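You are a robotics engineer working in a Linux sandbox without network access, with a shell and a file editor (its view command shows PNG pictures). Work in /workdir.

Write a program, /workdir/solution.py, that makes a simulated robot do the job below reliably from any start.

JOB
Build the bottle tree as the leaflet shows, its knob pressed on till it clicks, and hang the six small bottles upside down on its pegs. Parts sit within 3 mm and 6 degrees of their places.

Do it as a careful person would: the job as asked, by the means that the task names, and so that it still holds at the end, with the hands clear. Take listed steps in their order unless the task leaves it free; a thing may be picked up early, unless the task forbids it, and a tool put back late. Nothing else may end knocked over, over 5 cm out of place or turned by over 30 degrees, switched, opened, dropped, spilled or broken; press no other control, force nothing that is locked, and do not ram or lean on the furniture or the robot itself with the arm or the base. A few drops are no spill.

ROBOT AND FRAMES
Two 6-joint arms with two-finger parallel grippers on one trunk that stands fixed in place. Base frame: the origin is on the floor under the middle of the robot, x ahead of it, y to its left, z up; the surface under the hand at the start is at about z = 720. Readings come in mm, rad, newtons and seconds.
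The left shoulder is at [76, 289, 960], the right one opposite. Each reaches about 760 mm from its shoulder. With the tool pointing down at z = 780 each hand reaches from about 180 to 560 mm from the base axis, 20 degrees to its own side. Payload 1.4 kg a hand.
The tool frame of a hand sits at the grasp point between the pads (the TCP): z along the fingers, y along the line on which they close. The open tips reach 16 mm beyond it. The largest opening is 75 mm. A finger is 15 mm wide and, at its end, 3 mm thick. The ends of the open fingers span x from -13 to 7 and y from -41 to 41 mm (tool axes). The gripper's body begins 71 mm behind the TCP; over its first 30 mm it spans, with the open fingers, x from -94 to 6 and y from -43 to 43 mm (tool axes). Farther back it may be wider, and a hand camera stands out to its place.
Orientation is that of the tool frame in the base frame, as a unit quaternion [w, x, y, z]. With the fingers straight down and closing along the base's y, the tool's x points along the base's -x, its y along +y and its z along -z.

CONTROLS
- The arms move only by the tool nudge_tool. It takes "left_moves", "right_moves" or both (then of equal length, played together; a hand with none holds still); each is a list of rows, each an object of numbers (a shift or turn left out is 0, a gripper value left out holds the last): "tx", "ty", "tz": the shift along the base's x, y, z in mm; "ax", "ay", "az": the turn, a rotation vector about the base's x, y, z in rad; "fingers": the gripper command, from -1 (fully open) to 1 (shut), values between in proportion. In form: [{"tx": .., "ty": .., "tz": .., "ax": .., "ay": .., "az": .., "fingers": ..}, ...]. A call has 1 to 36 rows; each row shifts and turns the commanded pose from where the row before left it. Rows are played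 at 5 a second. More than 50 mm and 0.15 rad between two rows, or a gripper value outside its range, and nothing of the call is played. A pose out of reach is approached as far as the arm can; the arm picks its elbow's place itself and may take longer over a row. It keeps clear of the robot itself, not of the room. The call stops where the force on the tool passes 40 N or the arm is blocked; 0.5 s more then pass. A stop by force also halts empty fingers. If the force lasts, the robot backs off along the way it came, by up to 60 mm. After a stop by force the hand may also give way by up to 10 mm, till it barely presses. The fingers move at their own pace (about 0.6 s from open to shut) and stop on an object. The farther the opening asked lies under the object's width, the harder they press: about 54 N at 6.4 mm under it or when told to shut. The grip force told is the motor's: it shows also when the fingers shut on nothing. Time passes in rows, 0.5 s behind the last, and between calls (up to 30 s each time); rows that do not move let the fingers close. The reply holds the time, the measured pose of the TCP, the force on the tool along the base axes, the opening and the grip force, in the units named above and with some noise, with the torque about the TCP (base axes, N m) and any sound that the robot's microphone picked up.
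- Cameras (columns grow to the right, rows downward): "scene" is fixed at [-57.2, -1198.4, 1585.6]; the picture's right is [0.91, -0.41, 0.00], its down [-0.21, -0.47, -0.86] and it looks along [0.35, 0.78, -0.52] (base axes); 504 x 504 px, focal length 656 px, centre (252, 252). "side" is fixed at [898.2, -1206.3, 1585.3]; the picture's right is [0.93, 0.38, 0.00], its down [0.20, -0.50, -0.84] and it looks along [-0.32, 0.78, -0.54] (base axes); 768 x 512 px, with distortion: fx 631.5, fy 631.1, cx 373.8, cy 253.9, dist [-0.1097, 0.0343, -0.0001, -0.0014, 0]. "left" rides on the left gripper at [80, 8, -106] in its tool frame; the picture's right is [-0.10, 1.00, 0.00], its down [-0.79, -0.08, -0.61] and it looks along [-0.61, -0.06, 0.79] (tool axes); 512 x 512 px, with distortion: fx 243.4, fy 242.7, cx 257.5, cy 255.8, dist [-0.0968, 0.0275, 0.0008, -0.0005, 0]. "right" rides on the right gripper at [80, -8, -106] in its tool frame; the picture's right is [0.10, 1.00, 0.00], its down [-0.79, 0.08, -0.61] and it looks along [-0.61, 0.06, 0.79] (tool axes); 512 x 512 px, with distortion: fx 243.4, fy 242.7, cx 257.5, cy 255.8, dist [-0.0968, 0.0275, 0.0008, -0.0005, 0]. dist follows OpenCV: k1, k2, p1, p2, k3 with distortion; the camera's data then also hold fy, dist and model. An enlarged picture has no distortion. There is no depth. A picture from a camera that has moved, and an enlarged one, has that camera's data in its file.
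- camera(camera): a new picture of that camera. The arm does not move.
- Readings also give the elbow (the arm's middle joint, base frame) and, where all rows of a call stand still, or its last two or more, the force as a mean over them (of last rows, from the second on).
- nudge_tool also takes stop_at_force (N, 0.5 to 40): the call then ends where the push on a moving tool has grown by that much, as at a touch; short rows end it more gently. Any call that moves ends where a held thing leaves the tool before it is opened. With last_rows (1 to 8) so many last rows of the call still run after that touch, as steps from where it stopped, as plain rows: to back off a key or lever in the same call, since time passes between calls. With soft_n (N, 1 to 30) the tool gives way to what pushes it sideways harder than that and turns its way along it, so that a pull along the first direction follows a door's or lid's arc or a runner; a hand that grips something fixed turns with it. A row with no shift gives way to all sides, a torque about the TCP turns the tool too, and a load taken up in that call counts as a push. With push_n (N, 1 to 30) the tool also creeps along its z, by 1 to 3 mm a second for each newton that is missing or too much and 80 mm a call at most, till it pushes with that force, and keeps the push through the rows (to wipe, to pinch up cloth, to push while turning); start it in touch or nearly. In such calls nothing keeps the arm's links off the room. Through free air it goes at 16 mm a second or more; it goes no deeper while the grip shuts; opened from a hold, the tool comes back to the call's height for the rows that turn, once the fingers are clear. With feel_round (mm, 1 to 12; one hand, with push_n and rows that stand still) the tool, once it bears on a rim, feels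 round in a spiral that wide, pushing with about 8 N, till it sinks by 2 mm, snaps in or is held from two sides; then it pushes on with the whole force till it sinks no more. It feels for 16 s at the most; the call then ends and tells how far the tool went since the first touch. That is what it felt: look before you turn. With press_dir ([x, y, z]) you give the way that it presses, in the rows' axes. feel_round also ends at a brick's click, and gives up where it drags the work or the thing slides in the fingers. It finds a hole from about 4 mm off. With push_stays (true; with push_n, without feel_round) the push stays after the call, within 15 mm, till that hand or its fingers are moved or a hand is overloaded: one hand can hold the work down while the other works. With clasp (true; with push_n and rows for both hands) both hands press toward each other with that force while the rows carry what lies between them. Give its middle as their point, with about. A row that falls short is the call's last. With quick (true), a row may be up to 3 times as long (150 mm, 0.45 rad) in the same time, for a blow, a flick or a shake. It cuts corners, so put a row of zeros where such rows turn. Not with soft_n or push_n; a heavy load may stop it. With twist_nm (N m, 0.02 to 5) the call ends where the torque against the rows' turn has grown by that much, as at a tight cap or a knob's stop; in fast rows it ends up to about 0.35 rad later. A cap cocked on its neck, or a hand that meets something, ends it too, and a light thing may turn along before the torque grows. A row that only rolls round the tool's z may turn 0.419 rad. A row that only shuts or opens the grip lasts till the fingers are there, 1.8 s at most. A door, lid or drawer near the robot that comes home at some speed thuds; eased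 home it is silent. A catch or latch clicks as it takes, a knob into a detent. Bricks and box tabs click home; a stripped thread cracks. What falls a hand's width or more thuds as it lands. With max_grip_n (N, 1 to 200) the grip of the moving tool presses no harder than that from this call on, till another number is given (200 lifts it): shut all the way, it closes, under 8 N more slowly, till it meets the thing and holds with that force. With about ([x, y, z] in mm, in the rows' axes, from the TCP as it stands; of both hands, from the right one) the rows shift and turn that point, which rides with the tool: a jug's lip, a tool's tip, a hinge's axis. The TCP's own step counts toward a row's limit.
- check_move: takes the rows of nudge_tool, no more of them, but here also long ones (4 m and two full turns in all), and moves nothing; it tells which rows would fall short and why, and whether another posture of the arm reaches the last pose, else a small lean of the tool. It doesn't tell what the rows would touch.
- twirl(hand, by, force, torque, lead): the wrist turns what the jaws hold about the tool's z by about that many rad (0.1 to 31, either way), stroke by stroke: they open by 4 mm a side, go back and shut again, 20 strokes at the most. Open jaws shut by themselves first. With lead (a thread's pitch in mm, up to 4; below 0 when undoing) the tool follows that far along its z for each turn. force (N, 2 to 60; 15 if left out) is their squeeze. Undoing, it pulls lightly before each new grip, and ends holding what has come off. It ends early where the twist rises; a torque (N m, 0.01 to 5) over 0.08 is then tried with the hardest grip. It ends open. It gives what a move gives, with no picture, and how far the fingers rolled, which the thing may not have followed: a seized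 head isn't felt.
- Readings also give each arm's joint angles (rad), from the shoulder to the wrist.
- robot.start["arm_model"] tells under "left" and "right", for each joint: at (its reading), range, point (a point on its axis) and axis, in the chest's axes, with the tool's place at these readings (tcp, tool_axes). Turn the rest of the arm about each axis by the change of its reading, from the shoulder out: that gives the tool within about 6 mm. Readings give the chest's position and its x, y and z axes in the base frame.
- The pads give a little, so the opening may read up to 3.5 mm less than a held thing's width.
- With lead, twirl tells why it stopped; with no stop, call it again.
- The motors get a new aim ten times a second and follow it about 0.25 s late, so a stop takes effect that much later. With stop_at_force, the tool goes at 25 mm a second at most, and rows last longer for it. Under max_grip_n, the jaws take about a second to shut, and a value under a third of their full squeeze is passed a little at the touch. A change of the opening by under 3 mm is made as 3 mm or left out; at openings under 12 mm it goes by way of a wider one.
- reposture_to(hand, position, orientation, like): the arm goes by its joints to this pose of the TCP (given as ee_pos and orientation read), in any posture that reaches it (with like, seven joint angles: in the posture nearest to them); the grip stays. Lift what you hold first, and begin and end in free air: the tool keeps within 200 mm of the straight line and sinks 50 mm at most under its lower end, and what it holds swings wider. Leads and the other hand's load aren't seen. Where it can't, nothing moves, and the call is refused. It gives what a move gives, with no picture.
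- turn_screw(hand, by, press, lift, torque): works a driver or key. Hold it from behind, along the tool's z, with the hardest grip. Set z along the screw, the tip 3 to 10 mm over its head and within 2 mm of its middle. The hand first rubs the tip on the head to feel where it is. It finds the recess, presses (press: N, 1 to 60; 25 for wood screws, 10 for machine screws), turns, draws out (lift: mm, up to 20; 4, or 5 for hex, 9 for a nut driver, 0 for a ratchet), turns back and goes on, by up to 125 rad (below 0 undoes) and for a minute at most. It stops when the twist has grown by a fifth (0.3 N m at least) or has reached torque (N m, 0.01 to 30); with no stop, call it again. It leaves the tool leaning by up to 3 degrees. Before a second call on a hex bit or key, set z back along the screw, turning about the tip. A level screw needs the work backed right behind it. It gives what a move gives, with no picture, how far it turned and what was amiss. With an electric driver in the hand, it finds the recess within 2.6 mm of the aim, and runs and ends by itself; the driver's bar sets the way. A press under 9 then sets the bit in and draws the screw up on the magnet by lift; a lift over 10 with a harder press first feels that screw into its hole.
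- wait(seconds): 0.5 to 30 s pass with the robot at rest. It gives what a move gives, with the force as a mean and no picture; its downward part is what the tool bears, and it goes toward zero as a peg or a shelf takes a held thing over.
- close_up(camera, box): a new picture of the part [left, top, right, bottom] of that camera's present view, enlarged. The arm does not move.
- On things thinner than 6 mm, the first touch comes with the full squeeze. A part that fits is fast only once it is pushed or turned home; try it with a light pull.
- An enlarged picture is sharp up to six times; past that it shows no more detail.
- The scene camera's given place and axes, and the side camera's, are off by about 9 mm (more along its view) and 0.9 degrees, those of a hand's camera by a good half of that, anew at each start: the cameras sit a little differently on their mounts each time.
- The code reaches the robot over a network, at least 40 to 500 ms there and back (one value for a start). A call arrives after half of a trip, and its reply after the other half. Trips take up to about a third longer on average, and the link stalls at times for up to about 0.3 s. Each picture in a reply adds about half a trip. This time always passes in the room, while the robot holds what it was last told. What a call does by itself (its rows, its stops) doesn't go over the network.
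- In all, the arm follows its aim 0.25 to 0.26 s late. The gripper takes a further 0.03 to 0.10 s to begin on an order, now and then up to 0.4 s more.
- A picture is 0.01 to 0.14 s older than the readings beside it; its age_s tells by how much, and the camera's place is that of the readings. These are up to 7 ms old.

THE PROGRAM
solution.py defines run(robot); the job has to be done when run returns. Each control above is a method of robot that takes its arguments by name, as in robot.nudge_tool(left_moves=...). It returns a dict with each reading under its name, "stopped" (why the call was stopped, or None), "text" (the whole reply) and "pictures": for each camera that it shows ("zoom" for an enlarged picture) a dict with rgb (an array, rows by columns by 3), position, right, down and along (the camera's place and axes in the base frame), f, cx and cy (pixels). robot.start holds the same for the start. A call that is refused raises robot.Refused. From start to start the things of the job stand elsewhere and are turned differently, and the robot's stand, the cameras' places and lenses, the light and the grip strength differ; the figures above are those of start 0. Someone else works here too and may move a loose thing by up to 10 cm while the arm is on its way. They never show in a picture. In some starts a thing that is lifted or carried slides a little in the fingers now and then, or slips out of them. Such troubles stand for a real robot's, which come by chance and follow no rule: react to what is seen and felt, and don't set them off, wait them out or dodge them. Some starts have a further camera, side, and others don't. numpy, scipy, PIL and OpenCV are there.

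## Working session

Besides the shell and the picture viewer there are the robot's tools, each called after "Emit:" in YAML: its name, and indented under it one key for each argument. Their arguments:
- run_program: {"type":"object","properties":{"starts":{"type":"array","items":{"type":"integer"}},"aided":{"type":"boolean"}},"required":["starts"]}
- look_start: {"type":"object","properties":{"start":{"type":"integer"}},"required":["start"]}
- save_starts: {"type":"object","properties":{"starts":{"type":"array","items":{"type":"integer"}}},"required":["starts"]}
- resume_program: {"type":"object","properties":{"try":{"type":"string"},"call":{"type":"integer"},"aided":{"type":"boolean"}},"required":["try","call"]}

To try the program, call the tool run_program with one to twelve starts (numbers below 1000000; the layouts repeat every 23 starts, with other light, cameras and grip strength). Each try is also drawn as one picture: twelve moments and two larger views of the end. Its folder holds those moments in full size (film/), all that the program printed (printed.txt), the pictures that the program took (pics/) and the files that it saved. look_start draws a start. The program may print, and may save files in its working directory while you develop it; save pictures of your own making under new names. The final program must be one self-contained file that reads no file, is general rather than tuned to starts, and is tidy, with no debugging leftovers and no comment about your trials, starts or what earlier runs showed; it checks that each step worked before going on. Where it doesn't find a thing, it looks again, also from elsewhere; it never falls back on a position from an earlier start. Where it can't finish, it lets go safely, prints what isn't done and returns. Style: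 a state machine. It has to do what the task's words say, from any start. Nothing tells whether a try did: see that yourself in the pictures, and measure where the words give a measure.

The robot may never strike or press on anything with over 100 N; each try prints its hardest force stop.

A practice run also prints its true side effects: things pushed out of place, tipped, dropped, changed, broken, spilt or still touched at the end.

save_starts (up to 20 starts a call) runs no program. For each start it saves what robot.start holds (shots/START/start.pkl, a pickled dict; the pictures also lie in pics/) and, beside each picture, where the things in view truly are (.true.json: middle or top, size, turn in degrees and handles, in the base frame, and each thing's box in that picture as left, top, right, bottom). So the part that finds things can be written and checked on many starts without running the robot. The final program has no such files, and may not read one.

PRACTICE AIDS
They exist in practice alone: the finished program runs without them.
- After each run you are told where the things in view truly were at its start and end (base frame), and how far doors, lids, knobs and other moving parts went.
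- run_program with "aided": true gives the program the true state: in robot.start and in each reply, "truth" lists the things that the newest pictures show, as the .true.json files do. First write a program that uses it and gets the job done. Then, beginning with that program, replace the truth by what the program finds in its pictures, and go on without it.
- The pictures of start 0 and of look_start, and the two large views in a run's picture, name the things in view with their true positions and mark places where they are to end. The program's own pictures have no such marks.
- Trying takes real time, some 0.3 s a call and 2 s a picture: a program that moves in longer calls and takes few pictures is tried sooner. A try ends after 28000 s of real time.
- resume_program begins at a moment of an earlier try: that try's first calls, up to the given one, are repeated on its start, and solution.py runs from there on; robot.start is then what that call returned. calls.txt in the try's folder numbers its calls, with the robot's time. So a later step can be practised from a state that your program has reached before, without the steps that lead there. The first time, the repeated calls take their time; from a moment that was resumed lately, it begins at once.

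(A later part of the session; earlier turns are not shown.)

```bash
cd /workdir && cat src/7_planner.py
```

```text
# -------------------------------------------------------------------------------------- planning

@dataclass(eq=False)
class Hold:
    """A way to hold a part: the tool's pose in the part's frame, but for the part's symmetry.

    In a tight one the open fingers may bear on the floor, so that they sink to their place as they close.
    """
    grasp: np.ndarray
    width: float
    opening: float
    cost: float = 0.0
    tight: bool = False

    def lifted(self, tool):
        return tool @ shift(z=-BACK_OFF) if self.tight else shift(z=LIFT) @ tool


def grasp_at(height, lean, ahead=0.0, roll=0.0):
    """The part's axis runs so far ahead of the TCP, lean degrees from the fingers toward the camera."""
    return shift(z=height) @ spin(2, roll * DEG) @ spin(1, -lean * DEG) @ shift(z=-ahead)


@dataclass(eq=False)
class Kind:
    """How a part is handled.

    standing, fallen, fitting: the holds for taking it as it stands or lies, and for setting it in.
    tip: its frame that goes ahead, along -z; depth: how far it goes on; stays: from how far on
    it stays there by itself; slump: how it sinks when let go.
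    forces: the N that are tried in turn to press it home; twist: how far it is turned to and fro meanwhile.
    play: how far off it may sit across and along its seat, and by what tilt and turn.
    """
    shape: Shape
    mass: float
    standing: list
    fallen: list
    fitting: list
    tip: np.ndarray
    depth: float
    stays: float
    slump: np.ndarray
    forces: tuple
    twist: float
    play: tuple

    @property
    def spins(self):
        return spin(2, np.arange(0, 2 * np.pi - 0.01, self.shape.period or 15 * DEG))

    @property
    def rests(self):
        """The ways in which it can rest on the table, the best first."""
        return [HERE] * (self.shape is not PEG) + self.shape.falls

    @property
    def resting(self):
        """The holds that go with the best of them."""
        return self.fallen if self.shape is PEG else self.standing

    def makeshifts(self, random):
        """Holds on any stem and from any side, for a part that has fallen into a narrow place."""
        solids = self.shape.solids
        for stem in random.choice(solids[solids[:, 8] >= 7], 9600 // len(self.spins)):
            radius, half = stem[6], stem[8]
            frame = shift(*stem[:3]) @ spin(2, np.arctan2(stem[4], stem[3])) @ spin(1, np.arccos(stem[5]))
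            grasp = frame @ grasp_at(*random.uniform((3 - half, -180, 8, 0), (half - 3, 180, 8, 360)))
            fingers = carry_balls(grasp, hand_balls(2 * radius))
            if (distances(fingers[:, :3], solids) - fingers[:, 3]).min() > -1:
                apart = abs((grasp - self.fitting[0].grasp)[2] @ (0, 0, -BACK_OFF, 1))
                yield Hold(grasp, 2 * radius, 2.2 * radius + 9, 8 - apart / 50, tight=True)


FROM_ABOVE = ((-160, 0), (-175, 0), (-145, 0.3), (-130, 0.8), (-115, 2))
FROM_THE_SIDE = (65, -65, 90, -90, 115, -115)
BY_THE_TOP = [Hold(grasp_at(80, lean, 8, roll), 48, 63, cost)
              for lean, cost in FROM_ABOVE for roll in (0, -10, 10, 50, 60, 70)]
BY_THE_HEAD = [Hold(grasp_at(28, lean, 3), 40, 64, cost) for lean, cost in FROM_ABOVE]
BY_THE_END = [Hold(grasp_at(90, lean), 15, 39, cost) for lean, cost in ((-150, 0), (-135, 0), (-120, 0.8))]
KINDS = {kind.shape: kind for kind in (
    Kind(TIER, mass=0.14, standing=BY_THE_TOP, fitting=BY_THE_TOP,
         fallen=[Hold(grasp_at(16, lean, 6, roll), 48, 68)
                 for lean in (*FROM_THE_SIDE, 35, -35) for roll in range(0, 120, 20)],
         tip=HERE, depth=20, stays=6.5, slump=HERE,
         forces=(5, 10, 17, 28), twist=1.5 * DEG, play=(0.25, 2, 0.006, 0.025)),
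    Kind(KNOB, mass=0.02, standing=BY_THE_HEAD, fitting=BY_THE_HEAD,
         fallen=[Hold(grasp_at(1, lean, 7), 30, 56) for lean in (0, 25, -25, 50, -50, 75, -75)],
         tip=HERE, depth=12, stays=6.5, slump=HERE,
         forces=(12, 22, 30, 37), twist=0, play=(0.15, 1, 0.004, 0.001)),
    Kind(PEG, mass=0.02, standing=BY_THE_END, fitting=BY_THE_END,
         fallen=[Hold(grasp_at(height, lean, 8), 15, 31, tight=True) for height in (35, 15) for lean in FROM_THE_SIDE],
         tip=HERE, depth=SOCKET_DEPTH, stays=6.5, slump=HERE,
         forces=(5, 8, 11, 14, 18, 23, 28), twist=14 * DEG, play=(0.15, 0.7, 0.008, 0.001)),
    Kind(BOTTLE, mass=0.17,
         standing=[Hold(grasp_at(*grasp), 26, 52, cost) for *grasp, cost in (
             (132, -135, 0, 0), (132, -150, 0, 0.3), (132, -120, 0, 0.3), (132, -105, 6, 1), (132, -95, 8, 2),
             (143, -93, 11, 5))],
         fallen=[Hold(grasp_at(128, lean), 26, 52, 1) for lean in (90, 115)],
         fitting=[Hold(grasp_at(32, lean), 53, OPEN, cost) for lean, cost in ((30, 0), (45, 0), (60, 0.8))],
         tip=shift(z=BOTTLE_LENGTH) @ FLIP, depth=PEG_LENGTH - SOCKET_DEPTH, stays=62,
         slump=shift(-1.1, 0, 1) @ spin(1, 6 * DEG), forces=(3, 5), twist=5 * DEG, play=(0.7, 1.5, 0.02, 0.001)))}

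TURNING_HOLDS = [Hold(grasp_at(84, lean, 8, roll + more), 48, 61, cost) for lean, cost in (*FROM_ABOVE, (-138, 0.5))
                 for roll in range(0, 360, 60) for more in (-15, -7, 0, 7, 15)]


@dataclass(eq=False)
class Seat:
    """A place on the tree: where the tip of its part ends, in the frame of the owner."""
    kind: Kind
    owner: Body
    frame: np.ndarray
    part: Body = None


@dataclass
class Pick:
    """A hand's hold on a part; grasp is that of the hold, spun about the part's axis."""
    hand: str
    part: Body
    hold: Hold
    grasp: np.ndarray


@dataclass
class Fitting:
    """turn: by how much the tree has to be turned first; frame: the seat's, spun as the tip will be."""
    hand: str
    hold: Hold
    seat: Seat
    turn: float
    frame: np.ndarray

    def sitting(self, out):
        """The pose, in the seat's owner, of the part when it is let go so far out."""
        frame, kind = self.seat.frame, self.seat.kind
        return frame @ shift(z=out) @ kind.slump @ inverse(frame) @ self.frame @ inverse(kind.tip)


BACK_OFF, STAND_OFF, LIFT = 70.0, 30.0, 55.0
TRAVEL_MARGIN, LEAST_MARGIN, HAND_GAP = 28.0, 3.0, 6.0
NO_BALLS = np.zeros((1, 4))
MAST = np.array([[10, 0, 1000, 0, 0, 1, 90, 0, 600]], float)
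PLATFORM_FRONT, PLATFORM_TOP, LEAFLET_FRONT, LEAFLET_TOP = 160.0, 910.0, 735.0, 1060.0
RESTS = [(300, 330, 1020, -25, 60, 0), (270, 400, 1050, -30, 55, 0), (240, 540, 1060, -5, 45, 0)]
CAMERA = np.array([80.0, 0.0, -106.0])
HAND_CORNERS = np.array([(0, 0, 0, 0), (88, 0, -117, 0), (-90, 0, -60, 0), (-44, 0, -190, 0)], float)
TREE_RADIUS, HANDY_COLUMN, TABLE_FRONT = 175.0, 520.0, 260.0
EASY_REACH, FULL_REACH, REACH_DOUBT = 735.0, 764.0, 40.0
GLASS_HEIGHTS, PART_HEIGHTS = (300.0, 350.0), (420.0,)
NOTHING = (np.inf, None)


def stance(hand, x, y, z, yaw, pitch, roll):
    """Joint angles for a pose given for the left hand, in degrees, and mirrored for the right."""
    side = SIDE[hand]
    return joints_for(hand, shift(x, side * y, z) @ spin(2, side * yaw * DEG) @ spin(1, pitch * DEG)
                      @ spin(0, side * roll * DEG) @ pose(TOOL[:3, :3]))[0]


def part_balls(shape):
    """Balls that about fill a part."""
    balls = []
    for x, y, z, *axis, radius, _, half in shape.solids:
        centre, axis = np.array([x, y, z]), np.array(axis)
        size = min(radius, half)
        balls += [(*centre + along * axis, size)
                  for along in np.linspace(size - half, half - size, int(2 * (half - size) / size) + 1)]
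        if radius > 10:
            across = unit(np.cross(axis, (0.6, 0.8, 0)))
            balls += [(*centre + end * (half - 3) * axis
                       + (radius - 3) * (np.cos(angle) * across + np.sin(angle) * np.cross(axis, across)), 3)
                      for end in (-1, 1) for angle in np.arange(6) * 60 * DEG]
    return np.array(balls)


def sight_line(target, radius):
    """Balls along the hand camera's line of sight toward a point of the tool frame."""
    return np.c_[CAMERA + np.outer(np.linspace(0.2, 0.9, 14), target - CAMERA), np.full(14, radius)]


def ball_gaps(balls, others):
    """Distance of each ball's centre from the nearest of the other balls."""
    a, b = balls[..., :3], np.swapaxes(others[..., :3], -1, -2)
    square = (a ** 2).sum(-1, keepdims=True) - 2 * a @ b + (b ** 2).sum(-2, keepdims=True)
    return (np.sqrt(np.abs(square)) - others[..., None, :, 3]).min(-1)


def least(options):
    return min(options, key=lambda option: option[0], default=NOTHING)


def cheapest(costs, clearance_of):
    """The total cost and index of the best candidate that keeps clear; narrow gaps cost extra."""
    best = NOTHING
    for flat in np.argsort(costs, axis=None)[:600]:
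        index = np.unravel_index(flat, costs.shape)
        if costs[index] + 0.1 >= best[0]:
            break
        gap = clearance_of(*index)
        if gap > LEAST_MARGIN:
            best = least([best, (costs[index] + 5 * np.exp(-gap / 6), index)])
    return best


class Planner:
    """Chooses grasps, turns of the tree and ways, in the true joint angles of the belief."""

    def __init__(self, belief, foot):
        self.belief, self.foot = belief, foot
        self.random = np.random.default_rng(0)
        self.failed, self.came_by = [], {hand: np.zeros((0, 6)) for hand in SIDE}

    def turned(self, angle):
        """The motion of the tree when it is turned about its column."""
        middle = pose(place=self.belief.pose(self.foot)[:3, 3])
        return middle @ spin(2, angle) @ inverse(middle)

    def leeway(self, way, far, *without):
        """A small shift that takes the tree up to so far in a direction, as far as there is room for it."""
        column = self.belief.pose(self.foot)[:3, 3] + 15 * UP
        shifts = np.array(sorted(((x, y, 0.0) for x in range(-48, 49, 8) for y in range(-36, 37, 12)), key=norm))
        shifts = shifts[shifts[:, 0] >= min(TABLE_FRONT + TRAY - column[0], 0)]
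        room = distances(column + shifts, self.solids(*self.belief.riders(self.foot), *without))
        costs = (far - shifts @ way).clip(0) + 0.3 * norm(shifts)
        return shifts[np.where(room >= min(room[0], TREE_RADIUS), costs, np.inf).argmin()]

    def solids(self, *without, motion=HERE):
        """All that is in the way, after a motion of the tree."""
        belief = self.belief
        return np.vstack([MAST] + [
            carry_solids((motion if belief.rides_on(body, self.foot) else HERE) @ belief.pose(body), body.shape.solids)
            for body in belief.things() if body not in without])

    def loaded_hand(self, hand, opening):
        part = self.belief.held(hand)
        return np.vstack([hand_balls(opening), *([carry_balls(part.local, part_balls(part.shape))] if part else [])])

    def rest(self, hand):
        """Where an idle arm waits: clear of all that the tree can sweep, and with a view of it."""
        sweep = np.array([[*carry(self.belief.pose(self.foot), 160 * UP), *UP, TREE_RADIUS, 0, 160]])
        for place in RESTS:
            q = stance(hand, *place)
            balls = arm_balls(hand, q, self.loaded_hand(hand, OPEN))
            if (distances(balls[:, :3], sweep) - balls[:, 3]).min() > 45:
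                break
        return q

    def resting_balls(self, hand):
        return arm_balls(hand, self.rest(hand), hand_balls(OPEN))

    @staticmethod
    def clearance(hand, q, tool_balls, solids, other_arm, far=LEAFLET_FRONT):
        """The narrowest gap around an arm; far is how far ahead it may reach, short of the leaflet."""
        balls = arm_balls(hand, q, tool_balls)
        x, z = balls[..., 0], balls[..., 2]
        links = balls.shape[-2] - len(tool_balls)
        fingertips = balls[..., 3] < 2.5
        gaps = np.minimum.reduce([distances(balls[..., :3], solids), z - TABLE + 4 * fingertips,
                                  np.maximum(x - PLATFORM_FRONT, z - PLATFORM_TOP),
                                  np.maximum(far - x, z - LEAFLET_TOP) + TRAVEL_MARGIN,
                                  ball_gaps(balls, other_arm) - HAND_GAP]) - balls[..., 3]
        gaps[..., :links] -= 10
        tool = balls[..., links:, :]
        outer = tool[..., tool_balls[:, 0] > 30, :]
        return np.concatenate([gaps, ball_gaps(tool, SHOULDER_BALLS) - tool[..., 3],
                               ball_gaps(outer, balls[..., :links - 3, :]) - outer[..., 3] + 15], -1).min(-1)

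    def effort(self, hand, poses):
        """Joint angles for rows of tool poses, and how awkward the worst pose of each row is."""
        q, room = joints_for(hand, poses)
        read = q - self.belief.errors[hand][:6]
        room = np.minimum(room, np.minimum(read - JOINT_LOW, JOINT_HIGH - read).min(-1))
        cost = 5 * np.exp(-room.clip(0) / 0.15) + 0.6 * q[..., 4] ** 2 + 0.15 * q[..., 5] ** 2
        return q, np.where(room > 0.07, cost, np.inf).max(-1)

    def pick(self, hand, parts, hold):
        """The best way for a hand to take one of the parts in this hold.

        A part that seems just out of the nearer hand's reach is worth a closer look, so it counts as just in reach.
        """
        belief, spins = self.belief, KINDS[parts[0].shape].spins
        places = np.array([belief.pose(part) for part in parts])
        out = (places[:, :3, 3] - SHOULDER[hand]) * LEVEL
        beyond = (norm(out) - FULL_REACH).clip(0, REACH_DOUBT) * (SIDE[hand] * places[:, 1, 3] > 0)
        places[:, :3, 3] -= unit(out) * beyond[:, None]
        grasps = (places[:, None] @ spins @ hold.grasp)[:, :, None]
        q, costs = self.effort(hand, np.concatenate(
            [grasps @ shift(z=-BACK_OFF * np.array([1, 0.5, 0.2, 0.09 * hold.tight])), hold.lifted(grasps)], 2))
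        costs += hold.cost + norm(places[:, None, :2, 3] - belief.pose(self.foot)[:2, 3]) / 150
        costs += np.array([[3 * self.failed.count((hand, part, hold))] for part in parts])
        costs[hold.tight & (grasps[:, :, 0, 2, 2] > -0.45)] = np.inf
        if np.isinf(costs).all():
            return NOTHING
        solids, others = self.solids(), [self.solids(part) for part in parts]
        balls, other_arm = hand_balls(hold.opening), self.resting_balls(OTHER[hand])
        sight = sight_line(BACK_OFF * UP, 0)[:, :3]

        def gap(k, s):
            far = max(LEAFLET_FRONT, places[k, 0, 3] + 45)
            view = distances(carry(grasps[k, s, 0] @ shift(z=-BACK_OFF), sight), others[k]).min()
            return min(self.clearance(hand, q[k, s, :4], balls, solids, other_arm, far).min(),
                       self.clearance(hand, q[k, s, 4], balls, others[k], other_arm, far),
                       max(view, LEAST_MARGIN + 0.1))

        cost, index = cheapest(costs, gap)
        return (cost, Pick(hand, parts[index[0]], hold, spins[index[1]] @ hold.grasp)) if index else NOTHING

    def spot(self, body):
        """Where the middle of a thing is, seen from above."""
        return carry(self.belief.pose(body), body.shape.middle * UP) * LEVEL

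    def elbow_room(self, part):
        """How far from the tree's column an arm can stay on its way to a part."""
< truncated lines 315-316 >
...s())

    def outlying(self):
        """A bottle at the edge of reach, if there is one, and then those that the arm has to pass over."""
        bottles = self.belief.things(BOTTLE)
        for spot in map(self.spot, bottles):
            shoulder = LEVEL * SHOULDER['left' if spot[1] > 0 else 'right']
            if norm(spot - shoulder) > EASY_REACH:
                passed = [bottle for bottle in bottles if pass_by(shoulder, spot[None], self.spot(bottle)) < 85]
                return sorted(passed, key=lambda bottle: norm(self.spot(bottle) - spot))
        return []

    def is_upright(self, part):
        return self.belief.pose(part)[2, 2] > 0.9

    def touches_tray(self, part):
        return norm(carry(self.belief.relation(self.foot, part)[0], part.shape.corners)[:, :2]).min() < TRAY + 15

    def picks(self, groups):
        """For the first group of parts that has any: the best pick of each hand and hold, cheapest first."""
        kind = KINDS[groups[0][0].shape]
        attempts = [(parts, self.is_upright(parts[0])) for parts in groups]
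        for parts, as_usual in attempts + [(parts, False) for parts, upright in attempts if upright]:
            holds = kind.standing if as_usual else dict.fromkeys(
                [*kind.standing, *kind.fitting, *kind.fallen, *kind.makeshifts(self.random)])
            found = [self.pick(hand, parts, hold) for hand in SIDE for hold in holds]
            if least(found)[1]:
                return sorted((option for option in found if option[1]), key=lambda option: option[0])
        return []

    def order(self, parts):
        """The parts in groups, first those that get harder to reach as the tree grows."""
        if parts[0].shape is BOTTLE:
            return [[part] for part in sorted(parts, key=self.elbow_room)]
        nested = [part for part in parts if part.parent]
        return sorted([nested] * bool(nested) + [[part] for part in parts if not part.parent],
                      key=lambda group: not self.touches_tray(group[0]))

    def fitting(self, hand, hold, grasp, part, seats, turns):
        """The best way to set a part, held so, on one of the seats, after one of the turns."""
        kind = seats[0].kind
        frames = np.array([seat.frame @ kind.spins for seat in seats])
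        owners = np.array([self.belief.pose(seat.owner) for seat in seats])
        tips = self.turned(turns)[:, None, None] @ (owners[:, None] @ frames)
        tip_to_tool = inverse(kind.tip) @ grasp
        outs = shift(z=np.array([kind.depth + STAND_OFF, kind.depth, kind.depth / 2, 0, 0]))
        backs = shift(z=-BACK_OFF * np.array([0, 0, 0, 0, 1]))
        q, costs = self.effort(hand, tips[..., None, :, :] @ (outs @ tip_to_tool @ backs))
        costs += ((turns != 0) * (6 if part.parent in SIDE else 2.5) + 1.2 * np.abs(turns))[:, None, None]
        balls, other_arm = hand_balls(hold.opening), self.resting_balls(OTHER[hand])
        sight = sight_line(inverse(tip_to_tool)[:3, 3], -4)[:-3]
        solids = {}

        def gap(t, k, s):
            if t not in solids:
                solids[t] = self.solids(part, motion=self.turned(turns[t]))
            return min(self.clearance(hand, q[t, k, s], balls, solids[t], other_arm).min(),
                       self.clearance(hand, q[t, k, s, 1], np.vstack([balls, sight]), solids[t], other_arm))

        cost, index = cheapest(costs, gap)
        return (cost, Fitting(hand, hold, seats[index[1]], turns[index[0]], frames[index[1:]])) if index else NOTHING

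    def route(self, picks, seats, turns):
        """The easiest pick and fitting that go together, directly or by a hand-over, if there are any."""
        options = {}
        for cost, pick in picks:
            ways = [(pick.hand, pick.hold, pick.grasp)]
            if pick.hold not in seats[0].kind.fitting:
                cost += 3
                ways = [(OTHER[pick.hand], hold, hold.grasp) for hold in seats[0].kind.fitting]
            for hand, hold, grasp in ways:
                if (hand, hold) not in options and cost < least(options.values())[0]:
                    more, fitting = self.fitting(hand, hold, grasp, pick.part, seats, turns)
                    options[hand, hold] = cost + more + hold.cost, (pick, fitting)
        cost, plan = least(options.values())
        return plan if cost < np.inf else (picks[0][1], None)

    def turning(self, tier, angle, aside):
        """The grasp on the tier that gets the tree farthest toward a turn and shift, and its motions; or None."""
        holds, options = TURNING_HOLDS, []
        shares = np.array([1, 0.75, 0.5, 0.34, 0.2])
        stages = np.outer(shares, np.linspace(0, 1, 6))
        motions = pose(place=stages[..., None] * aside) @ self.turned(stages * angle)
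        grasps = np.array([hold.grasp for hold in holds])
        tools = motions[:, None] @ (self.belief.pose(tier) @ grasps)[:, None]
        tools = np.concatenate([tools, tools[:, :, [0, 0, 5, 5]] @ shift(z=-BACK_OFF * np.array([1, 0.5, 0.5, 1]))], 2)
        balls, solids = hand_balls(holds[0].opening), {}
        for hand in [hand for hand in SIDE if not self.belief.held(hand)]:
            other_arm = self.resting_balls(OTHER[hand])
            q, costs = self.effort(hand, tools)
            costs += np.array([hold.cost for hold in holds]) + 5 / shares[:, None]

            def gap(k, g):
                gaps = []
                for step, poses in ((0, [0, 6, 7]), (2, [2]), (3, [3]), (5, [5, 8, 9])):
                    if (k, step) not in solids:
                        solids[k, step] = self.solids(motion=motions[k, step])
                    gaps.append(self.clearance(hand, q[k, g, poses], balls, solids[k, step], other_arm).min())
                    if gaps[-1] < LEAST_MARGIN:
                        break
                return min(gaps)

            cost, index = cheapest(costs, gap)
            if index:
                options.append((cost, (Pick(hand, tier, holds[index[1]], grasps[index[1]]), motions[index[0], 1:])))
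        return least(options)[1]

    def free_spot(self, pick, rest):
        """A pose on the table for the part in a hand, well clear of other things and easy to take from."""
        hand, part, kind = pick.hand, pick.part, KINDS[pick.part.shape]
        x, y, yaw = self.random.uniform((370, -520, 0), (560, 400, 2 * np.pi), (500, 3)).T
        spots, solids = shift(x, y, TABLE) @ spin(2, yaw), self.solids(part)
        room = distances(spots[:, :3, 3] + 15 * UP, solids) - norm(carry(rest, part.shape.corners)[:, :2]).max()
        spots, room = spots[room > 30], room[room > 30]
        places = spots[:, None] @ rest @ kind.spins
        tools = (shift(z=4 * pick.hold.tight) @ places @ inverse(part.local))[:, :, None]
        q, costs = self.effort(hand, np.concatenate([tools, tools @ shift(z=-BACK_OFF), shift(z=LIFT) @ tools], 2))
        taker = hand if part.shape is BOTTLE else OTHER[hand]
        retaking = [self.effort(taker, (places @ hold.grasp)[:, :, None])[1].min(1) + hold.cost
                    for hold in (kind.standing if rest is HERE else kind.fallen[:12])]
        apart, carried = (norm(spots[:, :3, 3] * LEVEL - self.spot(body)) for body in (self.foot, part))
        costs += (np.min(retaking, 0).clip(max=20) - room.clip(max=100) / 25 - apart.clip(max=300) / 50
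                  + carried / 200)[:, None]
        balls, other_arm = hand_balls(pick.hold.opening), self.resting_balls(OTHER[hand])
        index = cheapest(costs, lambda k, s: self.clearance(hand, q[k, s], balls, solids, other_arm).min())[1]
        return places[index] if index else None

    def meeting(self, pick, wanted):
        """Joint angles for the hand that holds a part, and the pick by which the other takes it; or None."""
        giver, taker, part, kind = pick.hand, OTHER[pick.hand], pick.part, KINDS[pick.part.shape]
        giving_hand, taking_hand = hand_balls(pick.hold.opening), hand_balls(wanted.opening)
        beside = carry_balls(part.local @ kind.spins @ wanted.grasp, taking_hand)
        clash = (ball_gaps(beside, giving_hand) - beside[..., 3]).min(1) < HAND_GAP + LEAST_MARGIN
        if clash.all():
            return None
        x, y, z, *angles = self.random.uniform((340, -250, 880, 50, 20, 0), (540, 250, 1150, 150, 110, 360), (700, 6)).T
        yaw, tilt, turn = np.array(angles) * DEG
        by_its_top = inverse(part.local)[2, 3] > wanted.grasp[2, 3]
        held = (shift(x, y, z) @ spin(2, SIDE[giver] * yaw) @ spin(1, tilt) @ spin(2, turn)
                @ (HERE if by_its_top else FLIP) @ shift(z=-part.shape.middle[2]))[:, None] @ kind.spins
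        backs = shift(z=-BACK_OFF * np.array([0, 0.5, 1]))
        solids, loaded = self.solids(part), self.loaded_hand(giver, pick.hold.opening)

        def in_the_open(hand, tools):
            q, costs = self.effort(hand, tools[:, :, None] @ backs)
            corners = carry(tools[np.isfinite(costs)][:, None] @ backs[::2], HAND_CORNERS[:, :3])
            costs[np.isfinite(costs)] += np.where(distances(corners, solids).min((1, 2)) > 42, 0, np.inf)
            return q, costs

        given, giving = in_the_open(giver, held @ inverse(part.local))
        taken, taking = in_the_open(taker, held @ wanted.grasp)
        column = self.belief.pose(self.foot)[:3, 3] - SHOULDER[giver]
        bearing = np.arctan2(column[1], column[0])
        giving += 9 * ((given[..., 0, 0] - bearing) * np.sign(bearing - self.belief.joints[giver][0])).clip(0)
        costs = giving[:, :, None] + taking[:, None] + (((z - TABLE) / 280) ** 5 - 1.5 * np.cos(tilt))[:, None, None]
        costs[:, [np.roll(clash, g) for g in range(len(clash))]] = np.inf
        costs += costs > costs.min((1, 2), keepdims=True) + 0.02

        def gap(k, g, t):
            giving_arm = arm_balls(giver, given[k, g, 0], giving_hand)
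            taking_arm = arm_balls(taker, taken[k, t, 0], taking_hand)
            return min(self.clearance(giver, given[k, g], loaded, solids, self.resting_balls(taker)).min() - 20,
                       self.clearance(taker, taken[k, t], taking_hand, solids, NO_BALLS).min() - 15,
                       self.clearance(taker, taken[k, t], taking_hand, MAST, giving_arm).min(),
                       self.clearance(giver, given[k, g], giving_hand, MAST, taking_arm).min())

        index = cheapest(costs, gap)[1]
        if index:
            k, g, t = index
            return given[k, g, 0], Pick(taker, part, wanted, kind.spins[t - g] @ wanted.grasp)

    def other_arm(self, hand):
        other = OTHER[hand]
        return arm_balls(other, self.belief.joints[other], hand_balls(self.belief.postures[other].opening))

    def allows(self, hand, poses, opening, margin):
        """Which of the tool poses a hand can take as things stand."""
        q, costs = self.effort(hand, poses[..., None, :, :])
        solids = self.solids(self.belief.held(hand))
        gaps = self.clearance(hand, q[..., 0, :], hand_balls(opening), solids, self.other_arm(hand))
        return np.isfinite(costs) & (gaps > margin)

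    def way(self, hand, goal, opening):
        """Corners of a path to the goal. If there is room, a part stays over the table, and glass stays low."""
        part = self.belief.held(hand)
        heights = () if part is None else GLASS_HEIGHTS if part.shape is BOTTLE else PART_HEIGHTS
        limits = [(TABLE_FRONT + 35, TABLE + height, (1, 1, 0.8)) for height in heights]
        for front, ceiling, shares in (*limits, (-np.inf, np.inf, (1, 1, 1, 0.7, 0.5))):
            corners = self.way_within(hand, goal, opening, front, ceiling, TRAVEL_MARGIN * np.array(shares))
            if corners is not None:
                self.came_by[hand] = corners[:-1]
                return corners
        raise Setback(f'there is no free way for the {hand} arm')

    def way_within(self, hand, goal, opening, front, ceiling, margins):
        """A path that keeps its load within bounds and keeps a margin, wherever its ends allow that."""
        part = self.belief.held(hand)
        balls, solids, other_arm = self.loaded_hand(hand, opening), self.solids(part), self.other_arm(hand)
        ends = np.array([self.belief.joints[hand], goal])
        end_balls = arm_balls(hand, ends, balls)
        far = max(LEAFLET_FRONT, end_balls[..., 0].max() + 10)
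        end_gaps = self.clearance(hand, ends, balls, solids, other_arm, far)

        def apart(a, b):
            return norm(arm_balls(hand, a, HAND_CORNERS)[..., :3] - arm_balls(hand, b, HAND_CORNERS)[..., :3]).max(-1)

        def load_at(q):
            middle = tool_pose(hand, q) @ (part.local @ shift(z=part.shape.middle[2]) if part else HERE)
            return middle[..., 0, 3], middle[..., 2, 3]

        def in_bounds(q):
            (x, z), (end_x, end_z) = load_at(q), load_at(ends)
            return (x > min(front, end_x.min() - 12)) & (z < max(ceiling, end_z.max() + 12))

        def is_clear(q, margin):
            needed = np.minimum(margin, (end_gaps - 2.5 + 0.12 * apart(q[:, None], ends)).min(1))
            return self.clearance(hand, q, balls, solids, other_arm, far) >= needed

        tools = tool_pose(hand, ends)[:, None]
        eased = np.concatenate([shift(z=np.array([50, 110, 190])) @ tools, tools @ shift(z=np.array([-50, -110])),
                                shift(x=np.array([-60, -120]), z=90) @ tools], 1).reshape(-1, 4, 4)
        nodes, blocked = np.vstack([ends, self.came_by[hand]]), set()
        for margin in margins:
            q, room = joints_for(hand, eased)
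            nodes = np.vstack([nodes, q[(room > 0.08) & in_bounds(q) & is_clear(q, margin)][:25]])
            costs = apart(nodes[:, None], nodes) + 60 * norm(nodes[:, None] - nodes) + 25
            costs[~in_bounds((nodes[:, None] + nodes) / 2)] = np.inf
            passed = set()
            for edge in blocked if margin == TRAVEL_MARGIN else ():
                costs[edge] = costs[edge[::-1]] = np.inf
            for _ in range(150):
                lengths, previous = dijkstra(costs, indices=1, return_predecessors=True)
                if np.isinf(lengths[0]):
                    break
                route = [0]
                while route[-1] != 1:
                    route.append(previous[route[-1]])
                for edge in zip(route, route[1:]):
                    line = np.linspace(*nodes[list(edge)], int(costs[edge] / 18) + 2)
                    if edge not in passed and not is_clear(line, margin).all():
                        costs[edge] = costs[edge[::-1]] = np.inf
                        blocked.add(edge)
                        break
                    passed.add(edge)
                else:
                    return nodes[route]
            between = ends[0] + self.random.uniform(size=(100, 1)) * (ends[1] - ends[0])
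            eased = (shift(*self.random.uniform((-150, -80, -20), (30, 80, 230), (100, 3)).T)
                     @ tool_pose(hand, between + self.random.normal(0, 0.15, (100, 6))))
        return None
```

```bash
cd /workdir && wc -l src/*.py && ls tmp | head -80 && ls runs | tail -30; sed -n 310,320p src/7_planner.py
```

```text
   169 src/1_geometry.py
   267 src/2_shapes.py
   167 src/3_belief.py
   298 src/4_vision.py
   355 src/5_eyes.py
   242 src/6_arms.py
   565 src/7_planner.py
   623 src/8_job.py
   291 src/debug.py
  2977 total
a.jpg
a.py
a.txt
b.txt
c0.png
c1.png
c10.png
c11.png
c12.png
c13.png
c14.png
c15.png
c16.png
c17.png
c18.png
c19.png
c1_0.png
c1_1.png
c1_10.png
c1_11.png
c1_12.png
c1_13.png
c1_14.png
c1_15.png
c1_16.png
c1_17.png
c1_18.png
c1_19.png
c1_2.png
c1_20.png
c1_21.png
c1_22.png
c1_23.png
c1_24.png
c1_25.png
c1_26.png
c1_27.png
c1_28.png
c1_29.png
c1_3.png
c1_30.png
c1_31.png
c1_32.png
c1_33.png
c1_34.png
c1_35.png
c1_36.png
c1_37.png
c1_38.png
c1_39.png
c1_4.png
c1_40.png
c1_41.png
c1_42.png
c1_5.png
c1_6.png
c1_7.png
c1_8.png
c1_9.png
c2.png
c20.png
c21.png
c22.png
c23.png
c24.png
c25.png
c26.png
c27.png
c28.png
c29.png
c2_0.png
c2_1.png
c2_10.png
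c2_11.png
c2_12.png
c2_13.png
c2_14.png
c2_15.png
c2_16.png
c2_17.png
030_start309
030_start310
030_start311
030_start312
030_start313
030_start314
031_start315
031_start316
031_start317
031_start318
031_start319
031_start320
031_start321
031_start322
032_start323
032_start324
032_start325
032_start326
032_start327
032_start328
032_start329
032_start330
033_start400
033_start401
033_start402
033_start403
033_start404
033_start405
033_start406
033_start407
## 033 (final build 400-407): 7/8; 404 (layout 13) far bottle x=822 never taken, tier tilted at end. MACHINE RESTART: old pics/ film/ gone
        """Where the middle of a thing is, seen from above."""
        return carry(self.belief.pose(body), body.shape.middle * UP) * LEVEL

    def elbow_room(self, part):
        """How far from the tree's column an arm can stay on its way to a part."""
        return max(pass_by(shoulder * LEVEL, self.spot(part)[None], self.spot(self.foot)).item()
                   for shoulder in SHOULDER.values())

    def outlying(self):
        """A bottle at the edge of reach, if there is one, and then those that the arm has to pass over."""
        bottles = self.belief.things(BOTTLE)
```

```bash
cd /workdir && sed -n 1,380p src/8_job.py
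```

```text
# ------------------------------------------------------------------------------------------ job

FIRST_LOOKOUTS = [(270, 190, 1060, -30, 78, 0), (330, 250, 1030, -45, 45, -30), (350, 350, 1050, 10, 68, 0)]
MORE_LOOKOUTS = [(430, 200, 1090, -10, 58, 0), (420, 450, 1050, 25, 60, 0), (300, 420, 1030, 45, 80, 0)]
ANY_TURN, NO_TURN = np.arange(-180, 181, 15) * DEG, np.zeros(1)
ENTRY_GAP, ENTRY_DEPTH = 7.0, 6.5
HOME, NEARLY_HOME, IN_LINE, BESIDE = 1.0, 2.2, 6.0, 11.0
PATIENCE, MOST_TURNS, MOST_GATHERED = 10, 8, 4
TROUBLES = (Setback, ValueError, IndexError)  # The last two come from a fit or plan that has nothing to work on.


class Job:
    """The state machine. Each state is a method that returns the next one.

    At first: begin, survey. At last: inspect. In between, choose leads to each of these and back:
      to get a part:            fetch, hand_over, and if need be gather, turn, make_room, put_down;
      to set it on the tree:    approach, enter, feed, press, release, check, and if need be regrip.
    A setback in any state leads to recover, and too many of them at one part lead to give_up.
    """

    def __init__(self, robot):
        self.arms = Arms(robot)
        self.belief = self.arms.belief
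        self.eyes = Eyes(robot, self.arms)
        self.foot, self.holder, self.tier = [self.new_body(shape) for shape in (FOOT, HOLDER, TIER)]
        self.bottles = [self.new_body(BOTTLE) for _ in range(6)]
        self.knob = self.new_body(KNOB)
        self.pegs = [self.new_body(PEG) for _ in HOLES]
        self.planner = Planner(self.belief, self.foot)
        self.motion = Motion(self.arms, self.planner)
        self.steps = {'the upper tier': [Seat(KINDS[TIER], self.foot, shift(z=COLUMN_TOP - 0.5) @ spin(2, 60 * DEG))],
                      'the knob': [Seat(KINDS[KNOB], self.tier, shift(z=TIER_TOP))]}
        for name, shape, depth in (('pegs', PEG, SOCKET_DEPTH), ('bottles', BOTTLE, 0)):
            for level, owner, sockets in (('lower', self.foot, FOOT_SOCKETS), ('upper', self.tier, TIER_SOCKETS)):
                self.steps[f'the {level} {name}'] = [Seat(KINDS[shape], owner, socket @ shift(z=-depth))
                                                     for socket in sockets]
        self.sought = [self.foot, self.holder, self.tier, *self.bottles, self.knob]
        self.views, self.ways_out, self.setbacks = [], {}, []
        self.turns = self.gathered = self.regrips = 0
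        self.pick = self.fitting = self.barred = None
        self.unchecked = self.went_home = False

    def new_body(self, shape):
        return self.belief.add(shape, HERE, np.eye(6))

    def run(self):
        state = self.begin
        while state:
            state = self.step(state)

    def step(self, state):
        try:
            return state()
        except TROUBLES as trouble:
            self.setbacks += [str(trouble)] * getattr(trouble, 'weight', 2)
            return self.recover if len(self.setbacks) < PATIENCE else self.give_up

    # What the states share.

    @property
    def part(self):
        return self.pick.part

    @property
    def seats(self):
        return [seat for step in self.steps.values() for seat in step]

    def lineage(self, body):
        return self.lineage(body.parent) + [body] if isinstance(body, Body) else []

    def doubt(self, *bodies):
        """These things, and what they stand on, have to be looked for."""
        doubted = {*self.sought, *(link for body in bodies for link in self.lineage(body))}
        self.sought = [body for body in self.belief.bodies if body in doubted]

    def expect(self, hand, *bodies):
        """Makes sure that things are in their places: by a hand's camera, or else by all of them."""
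        fits, views = self.eyes.look(hand, *bodies), []
        for body in bodies:
            if body not in fits or fits[body].quality < GOOD_FIT or fits[body].surprise > 25:
                views, trouble = views or self.eyes.all_round(), f'the {body.shape.name} is not where it was'
                if not self.is_there(body, views, lenient=self.setbacks.count(trouble) > 1):
                    self.doubt(body)
                    raise Setback(trouble)

    def is_there(self, body, views, lenient=False):
        """A part that no camera can see is taken to be there if what it sits on is."""
        seen = self.eyes.confirm(body, views, lenient)
        return self.is_there(body.parent, views) if seen is None and isinstance(body.parent, Body) else seen

    def take(self, pick):
        """Goes to a part and closes the fingers on it."""
        hand, part, motion, belief = pick.hand, pick.part, self.motion, self.belief

        def tool_at(back):
            return belief.pose(part) @ pick.grasp @ shift(z=-np.asarray(back, float))

        def expect_within(distance):
            before = tool_at(0)
            self.expect(hand, part)
            if norm((tool_at(0) - before)[:3, 3]) > distance:
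                raise Setback(f'the {part.shape.name} has moved')

        motion.travel(hand, motion.joints(hand, tool_at(BACK_OFF)), pick.hold.opening)
        expect_within(20)
        self.ways_out[hand] = tool_at(BACK_OFF), pick.hold.opening
        short = 17 * (pick.hold.tight or joints_for(hand, tool_at(0))[1] < 0.15)
        motion.sweep(hand, tool_at([55, 25, short]), CAREFUL)
        fits = self.eyes.observe(self.eyes.close_up_of(hand, part, part.shape.solids[0, 6] + 10), self.lineage(part))
        if part in fits and (fits[part].quality < FAIR_FIT or fits[part].surprise > 45):
            expect_within(6)
        motion.trim(hand, tool_at(short), HERE, np.array([0.5, 1, 0.5, 30, 15, 30]), 1.5)
        if short:
            motion.slide(hand, tool_at(0), SLOW, free=False)
        if norm((tool_at(0) - belief.pose(hand))[:3, 3]) > (12 if short else 9):
            raise Setback(f'the fingers do not get round the {part.shape.name}')
        self.arms[hand].set_fingers(0)
        if abs(self.arms[hand].opening - pick.hold.width + 1) > 4:
            self.doubt(part)
            raise Setback(f'the fingers missed the {part.shape.name}')

    def seize(self, pick):
        """The part now moves with the hand, whose pads have centred the round stem that they hold."""
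        belief, hand, part = self.belief, pick.hand, pick.part
        self.pick = pick
        belief.attach(part, hand)
        self.arms[hand].load = KINDS[part.shape].mass
        to_part = adjoint(inverse(part.local))
        belief.loosen(part, to_part @ spread(0.7, 2, 0.7, 0.04, 0.015, 0.04) @ to_part.T)
        stem = min(carry_solids(part.local, part.shape.solids),
                   key=lambda solid: abs(2 * solid[6] - pick.hold.width) + 0.2 * norm(solid[:3]))
        level = unit(stem[3:6] * (1, 0, 1))
        levelled = pose_of_step(np.r_[0, 0, 0, np.cross(stem[3:6], level)])
        T = shift(y=-carry(levelled, stem[:3])[1]) @ levelled @ part.local
        rows = np.array([[0, 1 / 0.4, 0, 0, 0, 0], [0, 0, 0, *np.cross(level, (0, 1, 0)) / 0.01]]) @ adjoint(T)
        belief.fuse(hand, part, T, rows.T @ rows)

    def leave(self, hand):
        """Takes a hand out of a narrow place by its way out, which may begin with opening."""
        goal, opening = self.ways_out[hand]
        if opening:
            self.arms[hand].load = 0.0
            self.arms[hand].relax()
            self.arms[hand].set_fingers(opening)
        del self.ways_out[hand]
        self.motion.slide(hand, goal, CAREFUL, free=False)

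    def let_go(self, hand, opening):
        self.ways_out[hand] = self.belief.pose(hand) @ shift(z=-BACK_OFF), opening
        self.leave(hand)

    def move_tree(self, angle, aside):
        """Turns and shifts the tree on the table, by its tier; tells whether a free hand could."""
        belief, motion = self.belief, self.motion
        if not (plan := self.planner.turning(self.tier, angle, aside)):
            return False
        pick, motions = plan
        hand, planned = pick.hand, belief.pose(self.foot)[:3, 3]
        motion.park(OTHER[hand])
        self.take(pick)
        before, since = belief.pose(hand), shift(*belief.pose(self.foot)[:3, 3] - planned)
        try:
            motion.sweep(hand, shift(z=-2) @ since @ motions @ inverse(since) @ before, (18.0, 0.1), free=False)
            self.arms[hand].relax()
        finally:
            moved = belief.pose(hand) @ inverse(before)
            middle = carry(moved @ belief.pose(self.tier), TIER_TOP * UP)
            self.foot.local = shift(*middle[:2], TABLE) @ spin(2, yaw_of(self.foot.local) + yaw_of(moved))
            belief.loosen(self.foot, table_doubt(FOOT, self.foot.local, 3, 0.06))
            self.ways_out[hand] = belief.pose(hand) @ shift(z=-BACK_OFF), pick.hold.opening
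        self.leave(hand)
        self.expect(hand, self.foot)
        return True

    def seat_at(self, out):
        """Where the tip of the part belongs when it is so far out of its seat."""
        return self.belief.pose(self.fitting.seat.owner) @ self.fitting.frame @ shift(z=out)

    def tip(self):
        return self.part.local @ self.fitting.seat.kind.tip

    def tool_at(self, out):
        return self.seat_at(out) @ inverse(self.tip())

    def miss(self):
        """The step from the seat to the tip of the part."""
        return step_of_pose(inverse(self.seat_at(0)) @ self.belief.pose(self.part.parent) @ self.tip())

    def landmarks(self):
        return [body for body in self.belief.riders(self.foot) if not is_hung(body)]

    def target(self):
        """What the part goes onto: for a bottle that is a peg, else the owner of its seat."""
        if self.part.shape is not BOTTLE:
            return self.fitting.seat.owner
        bottom = self.seat_at(-SOCKET_DEPTH)
        return min(self.belief.things(PEG), key=lambda peg: norm((self.belief.pose(peg) - bottom)[:3, 3]))

    def look_at_entry(self, all_round=False):
        """Takes in close-ups of the place where the part meets its seat."""
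        hand = self.pick.hand
        points = carry(self.seat_at(self.fitting.seat.kind.depth), np.outer(np.linspace(-30, 45, 6), UP))
        cameras = [OTHER[hand], *self.eyes.fixed] * all_round + [hand]
        views = [view for camera in cameras if (view := self.eyes.close_up(camera, points, 25))]
        self.eyes.settle(self.part, views)
        for view in views:
            self.eyes.observe(view, self.landmarks() + [self.part])
        return views

    def jostled(self, by=0.0):
        """The tree stands loose and its tier has play, so both give way to what is set on them."""
        self.belief.loosen(self.foot, table_doubt(FOOT, self.foot.local, 1.2 + 0.7 * by, 0.015 + by / 200))
        if self.tier.parent is self.foot:
            across, _, tilt, turn = KINDS[TIER].play
            middle = min(self.seats[0].frame @ KINDS[TIER].spins, key=lambda T: np.abs(T - self.tier.local).sum())
            self.belief.rattle(self.tier, middle, [across, across, 2 * across, tilt, tilt, turn])

    def watch(self, all_round=False):
        """The miss after the part has touched the tree; a wide one is looked at from all sides."""
        self.jostled(norm(self.miss()[:2]))
        self.belief.loosen(self.part, grip_doubt(self.part, 0.3, 0.008))
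        self.look_at_entry(all_round)
        if norm(self.miss()[:2]) > IN_LINE and not all_round:
            return self.watch(all_round=True)
        return self.miss()

    def is_on_seat(self, least):
        """Whether the part in the hand has gone so far onto its seat."""
        return (self.fitting and self.part.parent == self.fitting.hand and norm(self.miss()[:2]) < BESIDE
                and -10 < self.miss()[2] < self.fitting.seat.kind.depth - least)

    def would_stay(self):
        """Such a part is never pulled back, since that could take the tree along."""
        return self.fitting and self.is_on_seat(self.fitting.seat.kind.stays)

    def sit(self, out):
        """Believes the part to sit on the tree by itself, so far out of its seat."""
        seat = self.fitting.seat
        across, along, tilt, turn = seat.kind.play
        to_part = adjoint(seat.kind.tip)
        self.belief.put(self.part, seat.owner, self.fitting.sitting(out),
                        to_part @ spread(across, across, along, tilt, tilt, turn) @ to_part.T)

    def stands_out(self):
        """Measures, in close-ups from all sides, how far the part is from home."""
        eyes, part, kind = self.eyes, self.part, self.fitting.seat.kind
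        views = [view for camera in eyes.cameras if (view := eyes.close_up_of(camera, part, 35))]
        for view in views:
            eyes.observe(view, [body for body in self.landmarks() if body is not part])
        out = self.miss()[2]
        self.sit(out + eyes.gauge(part, views, np.arange(-1.5, kind.depth, 0.25) - out))
        for view in views:
            eyes.observe(view, [part])
        return self.miss()[2]

    def clicked(self):
        return self.pick and self.part is self.knob and 'snap' in self.arms.heard

    def undone(self):
        return [name for name, step in self.steps.items() if not all(seat.part for seat in step)]

    # The states that find things.

    def begin(self):
        """Gathers pictures from high over the table."""
        for lookout in FIRST_LOOKOUTS:
            for hand, arm in self.arms.items():
                if arm.aim_known:
                    self.views.append(self.eyes.picture(hand))
                    arm.follow(paced(hand, [arm.q, stance(hand, *lookout)], BRISK))
                else:
                    arm.jump_to(stance(hand, *lookout))
        for view in self.views[:2]:
            self.eyes.match_fingers(view)
        return self.survey

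    def survey(self):
        """Seeks what is missing, from one place after another."""
        eyes, views = self.eyes, self.views
        self.views = []
        for lookout in (None, *MORE_LOOKOUTS, *FIRST_LOOKOUTS):
            hands = [hand for hand in SIDE if lookout is None or self.go_to_lookout(hand, lookout)]
            views = [eyes.picture(camera) for camera in eyes.fixed] + [
                view for view in views if view.camera in SIDE] + [eyes.picture(hand) for hand in hands]
            self.sought = [body for body in self.sought if not self.locate(body, views)]
            if not self.sought:
                break
        for body in self.sought:
            self.lose(body)
        self.sought = []
        eyes.drop_blind(views)
        return self.choose

    def go_to_lookout(self, hand, lookout):
        q = stance(hand, *lookout)
        if self.belief.held(hand) or not self.planner.allows(hand, tool_pose(hand, q), OPEN, TRAVEL_MARGIN):
            return False
        self.motion.travel(hand, q)
        return True

    def locate(self, body, views):
        """Whether the views show a thing, where it was or else anywhere."""
        if (body.known and self.is_there(body, views)) or body.parent in SIDE:
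            body.misses = 0
            return True
        nests = [(self.holder, hole) for hole in HOLES if body.shape is PEG and self.holder.known]
        if not self.eyes.find(body, views, nests, may_lie=self.pick and body.shape in KINDS):
            return False
        self.unseat(body)
        if body is self.holder and not self.belief.things(PEG):
            for peg, hole in zip(self.pegs, HOLES):
                self.belief.put(peg, body, hole, NEST_DOUBT)
        return True

    def unseat(self, body):
        for seat in self.seats:
            if seat.part is body:
                seat.part = None

    def lose(self, body):
        self.unseat(body)
        body.known, body.parent = False, None

    # The states that do the work.

    def choose(self):
        """Decides what comes next, in the order of the leaflet."""
        belief, planner = self.belief, self.planner
        in_hand = self.pick and self.part.parent in SIDE
        if self.eyes.fixed and not in_hand:
            self.eyes.look(self.eyes.fixed[0])
        self.doubt(*(body for body in belief.things() if body.misses > 1 and body.parent not in SIDE))
        if self.sought:
            return self.survey
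        if self.unchecked and self.fitting.seat.part:
            return self.check
        self.unchecked = False
        if not self.undone():
            return self.inspect
        seats = [seat for seat in self.steps[self.undone()[0]] if not seat.part]
        shape, tree = seats[0].kind.shape, belief.riders(self.foot)
        parts = [body for body in belief.things(shape) if body not in tree]
        if in_hand and self.part not in parts:
            return self.put_down
        if not parts or not self.foot.known:
            self.doubt(*(body for body in belief.bodies if body.shape and not body.known))
            raise Setback(f'the {(shape if self.foot.known else FOOT).name} is not to be seen', weight=5)
        if in_hand:
            picks = [(0, replace(self.pick, grasp=inverse(self.part.local)))]
        elif shape is TIER and self.gathered < MOST_GATHERED and planner.outlying():
            return self.gather
        elif not (picks := planner.picks(planner.order(parts))):
            self.barred = parts[0]
            return self.make_room
        may_turn = self.tier in tree and self.turns < MOST_TURNS
        self.pick, self.fitting = planner.route(picks, seats, ANY_TURN if may_turn else NO_TURN)
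        if self.fitting and self.fitting.turn and (in_hand or not planner.touches_tray(self.part)):
            return self.turn
        if not in_hand:
            return self.fetch
        if not self.fitting:
            return self.put_down
        return self.approach if self.fitting.hand == self.pick.hand else self.hand_over

    def gather(self):
        """Before the tree grows in the way, brings in a bottle at the edge of reach, or one that bars it."""
        self.gathered += 1
        picks = self.planner.picks([[bottle] for bottle in self.planner.outlying()])
        if not picks:
            return self.choose
        self.pick = picks[0][1]
        return self.fetch

    def turn(self):
        """Turns the tree to bring a seat within reach, and draws a far tree nearer."""
        self.turns += 1
        if self.part.parent in SIDE:
            self.motion.park(self.part.parent)
        if self.move_tree(self.fitting.turn, self.planner.leeway((-1, 0, 0), self.foot.local[0, 3] - HANDY_COLUMN)):
            return self.choose
```

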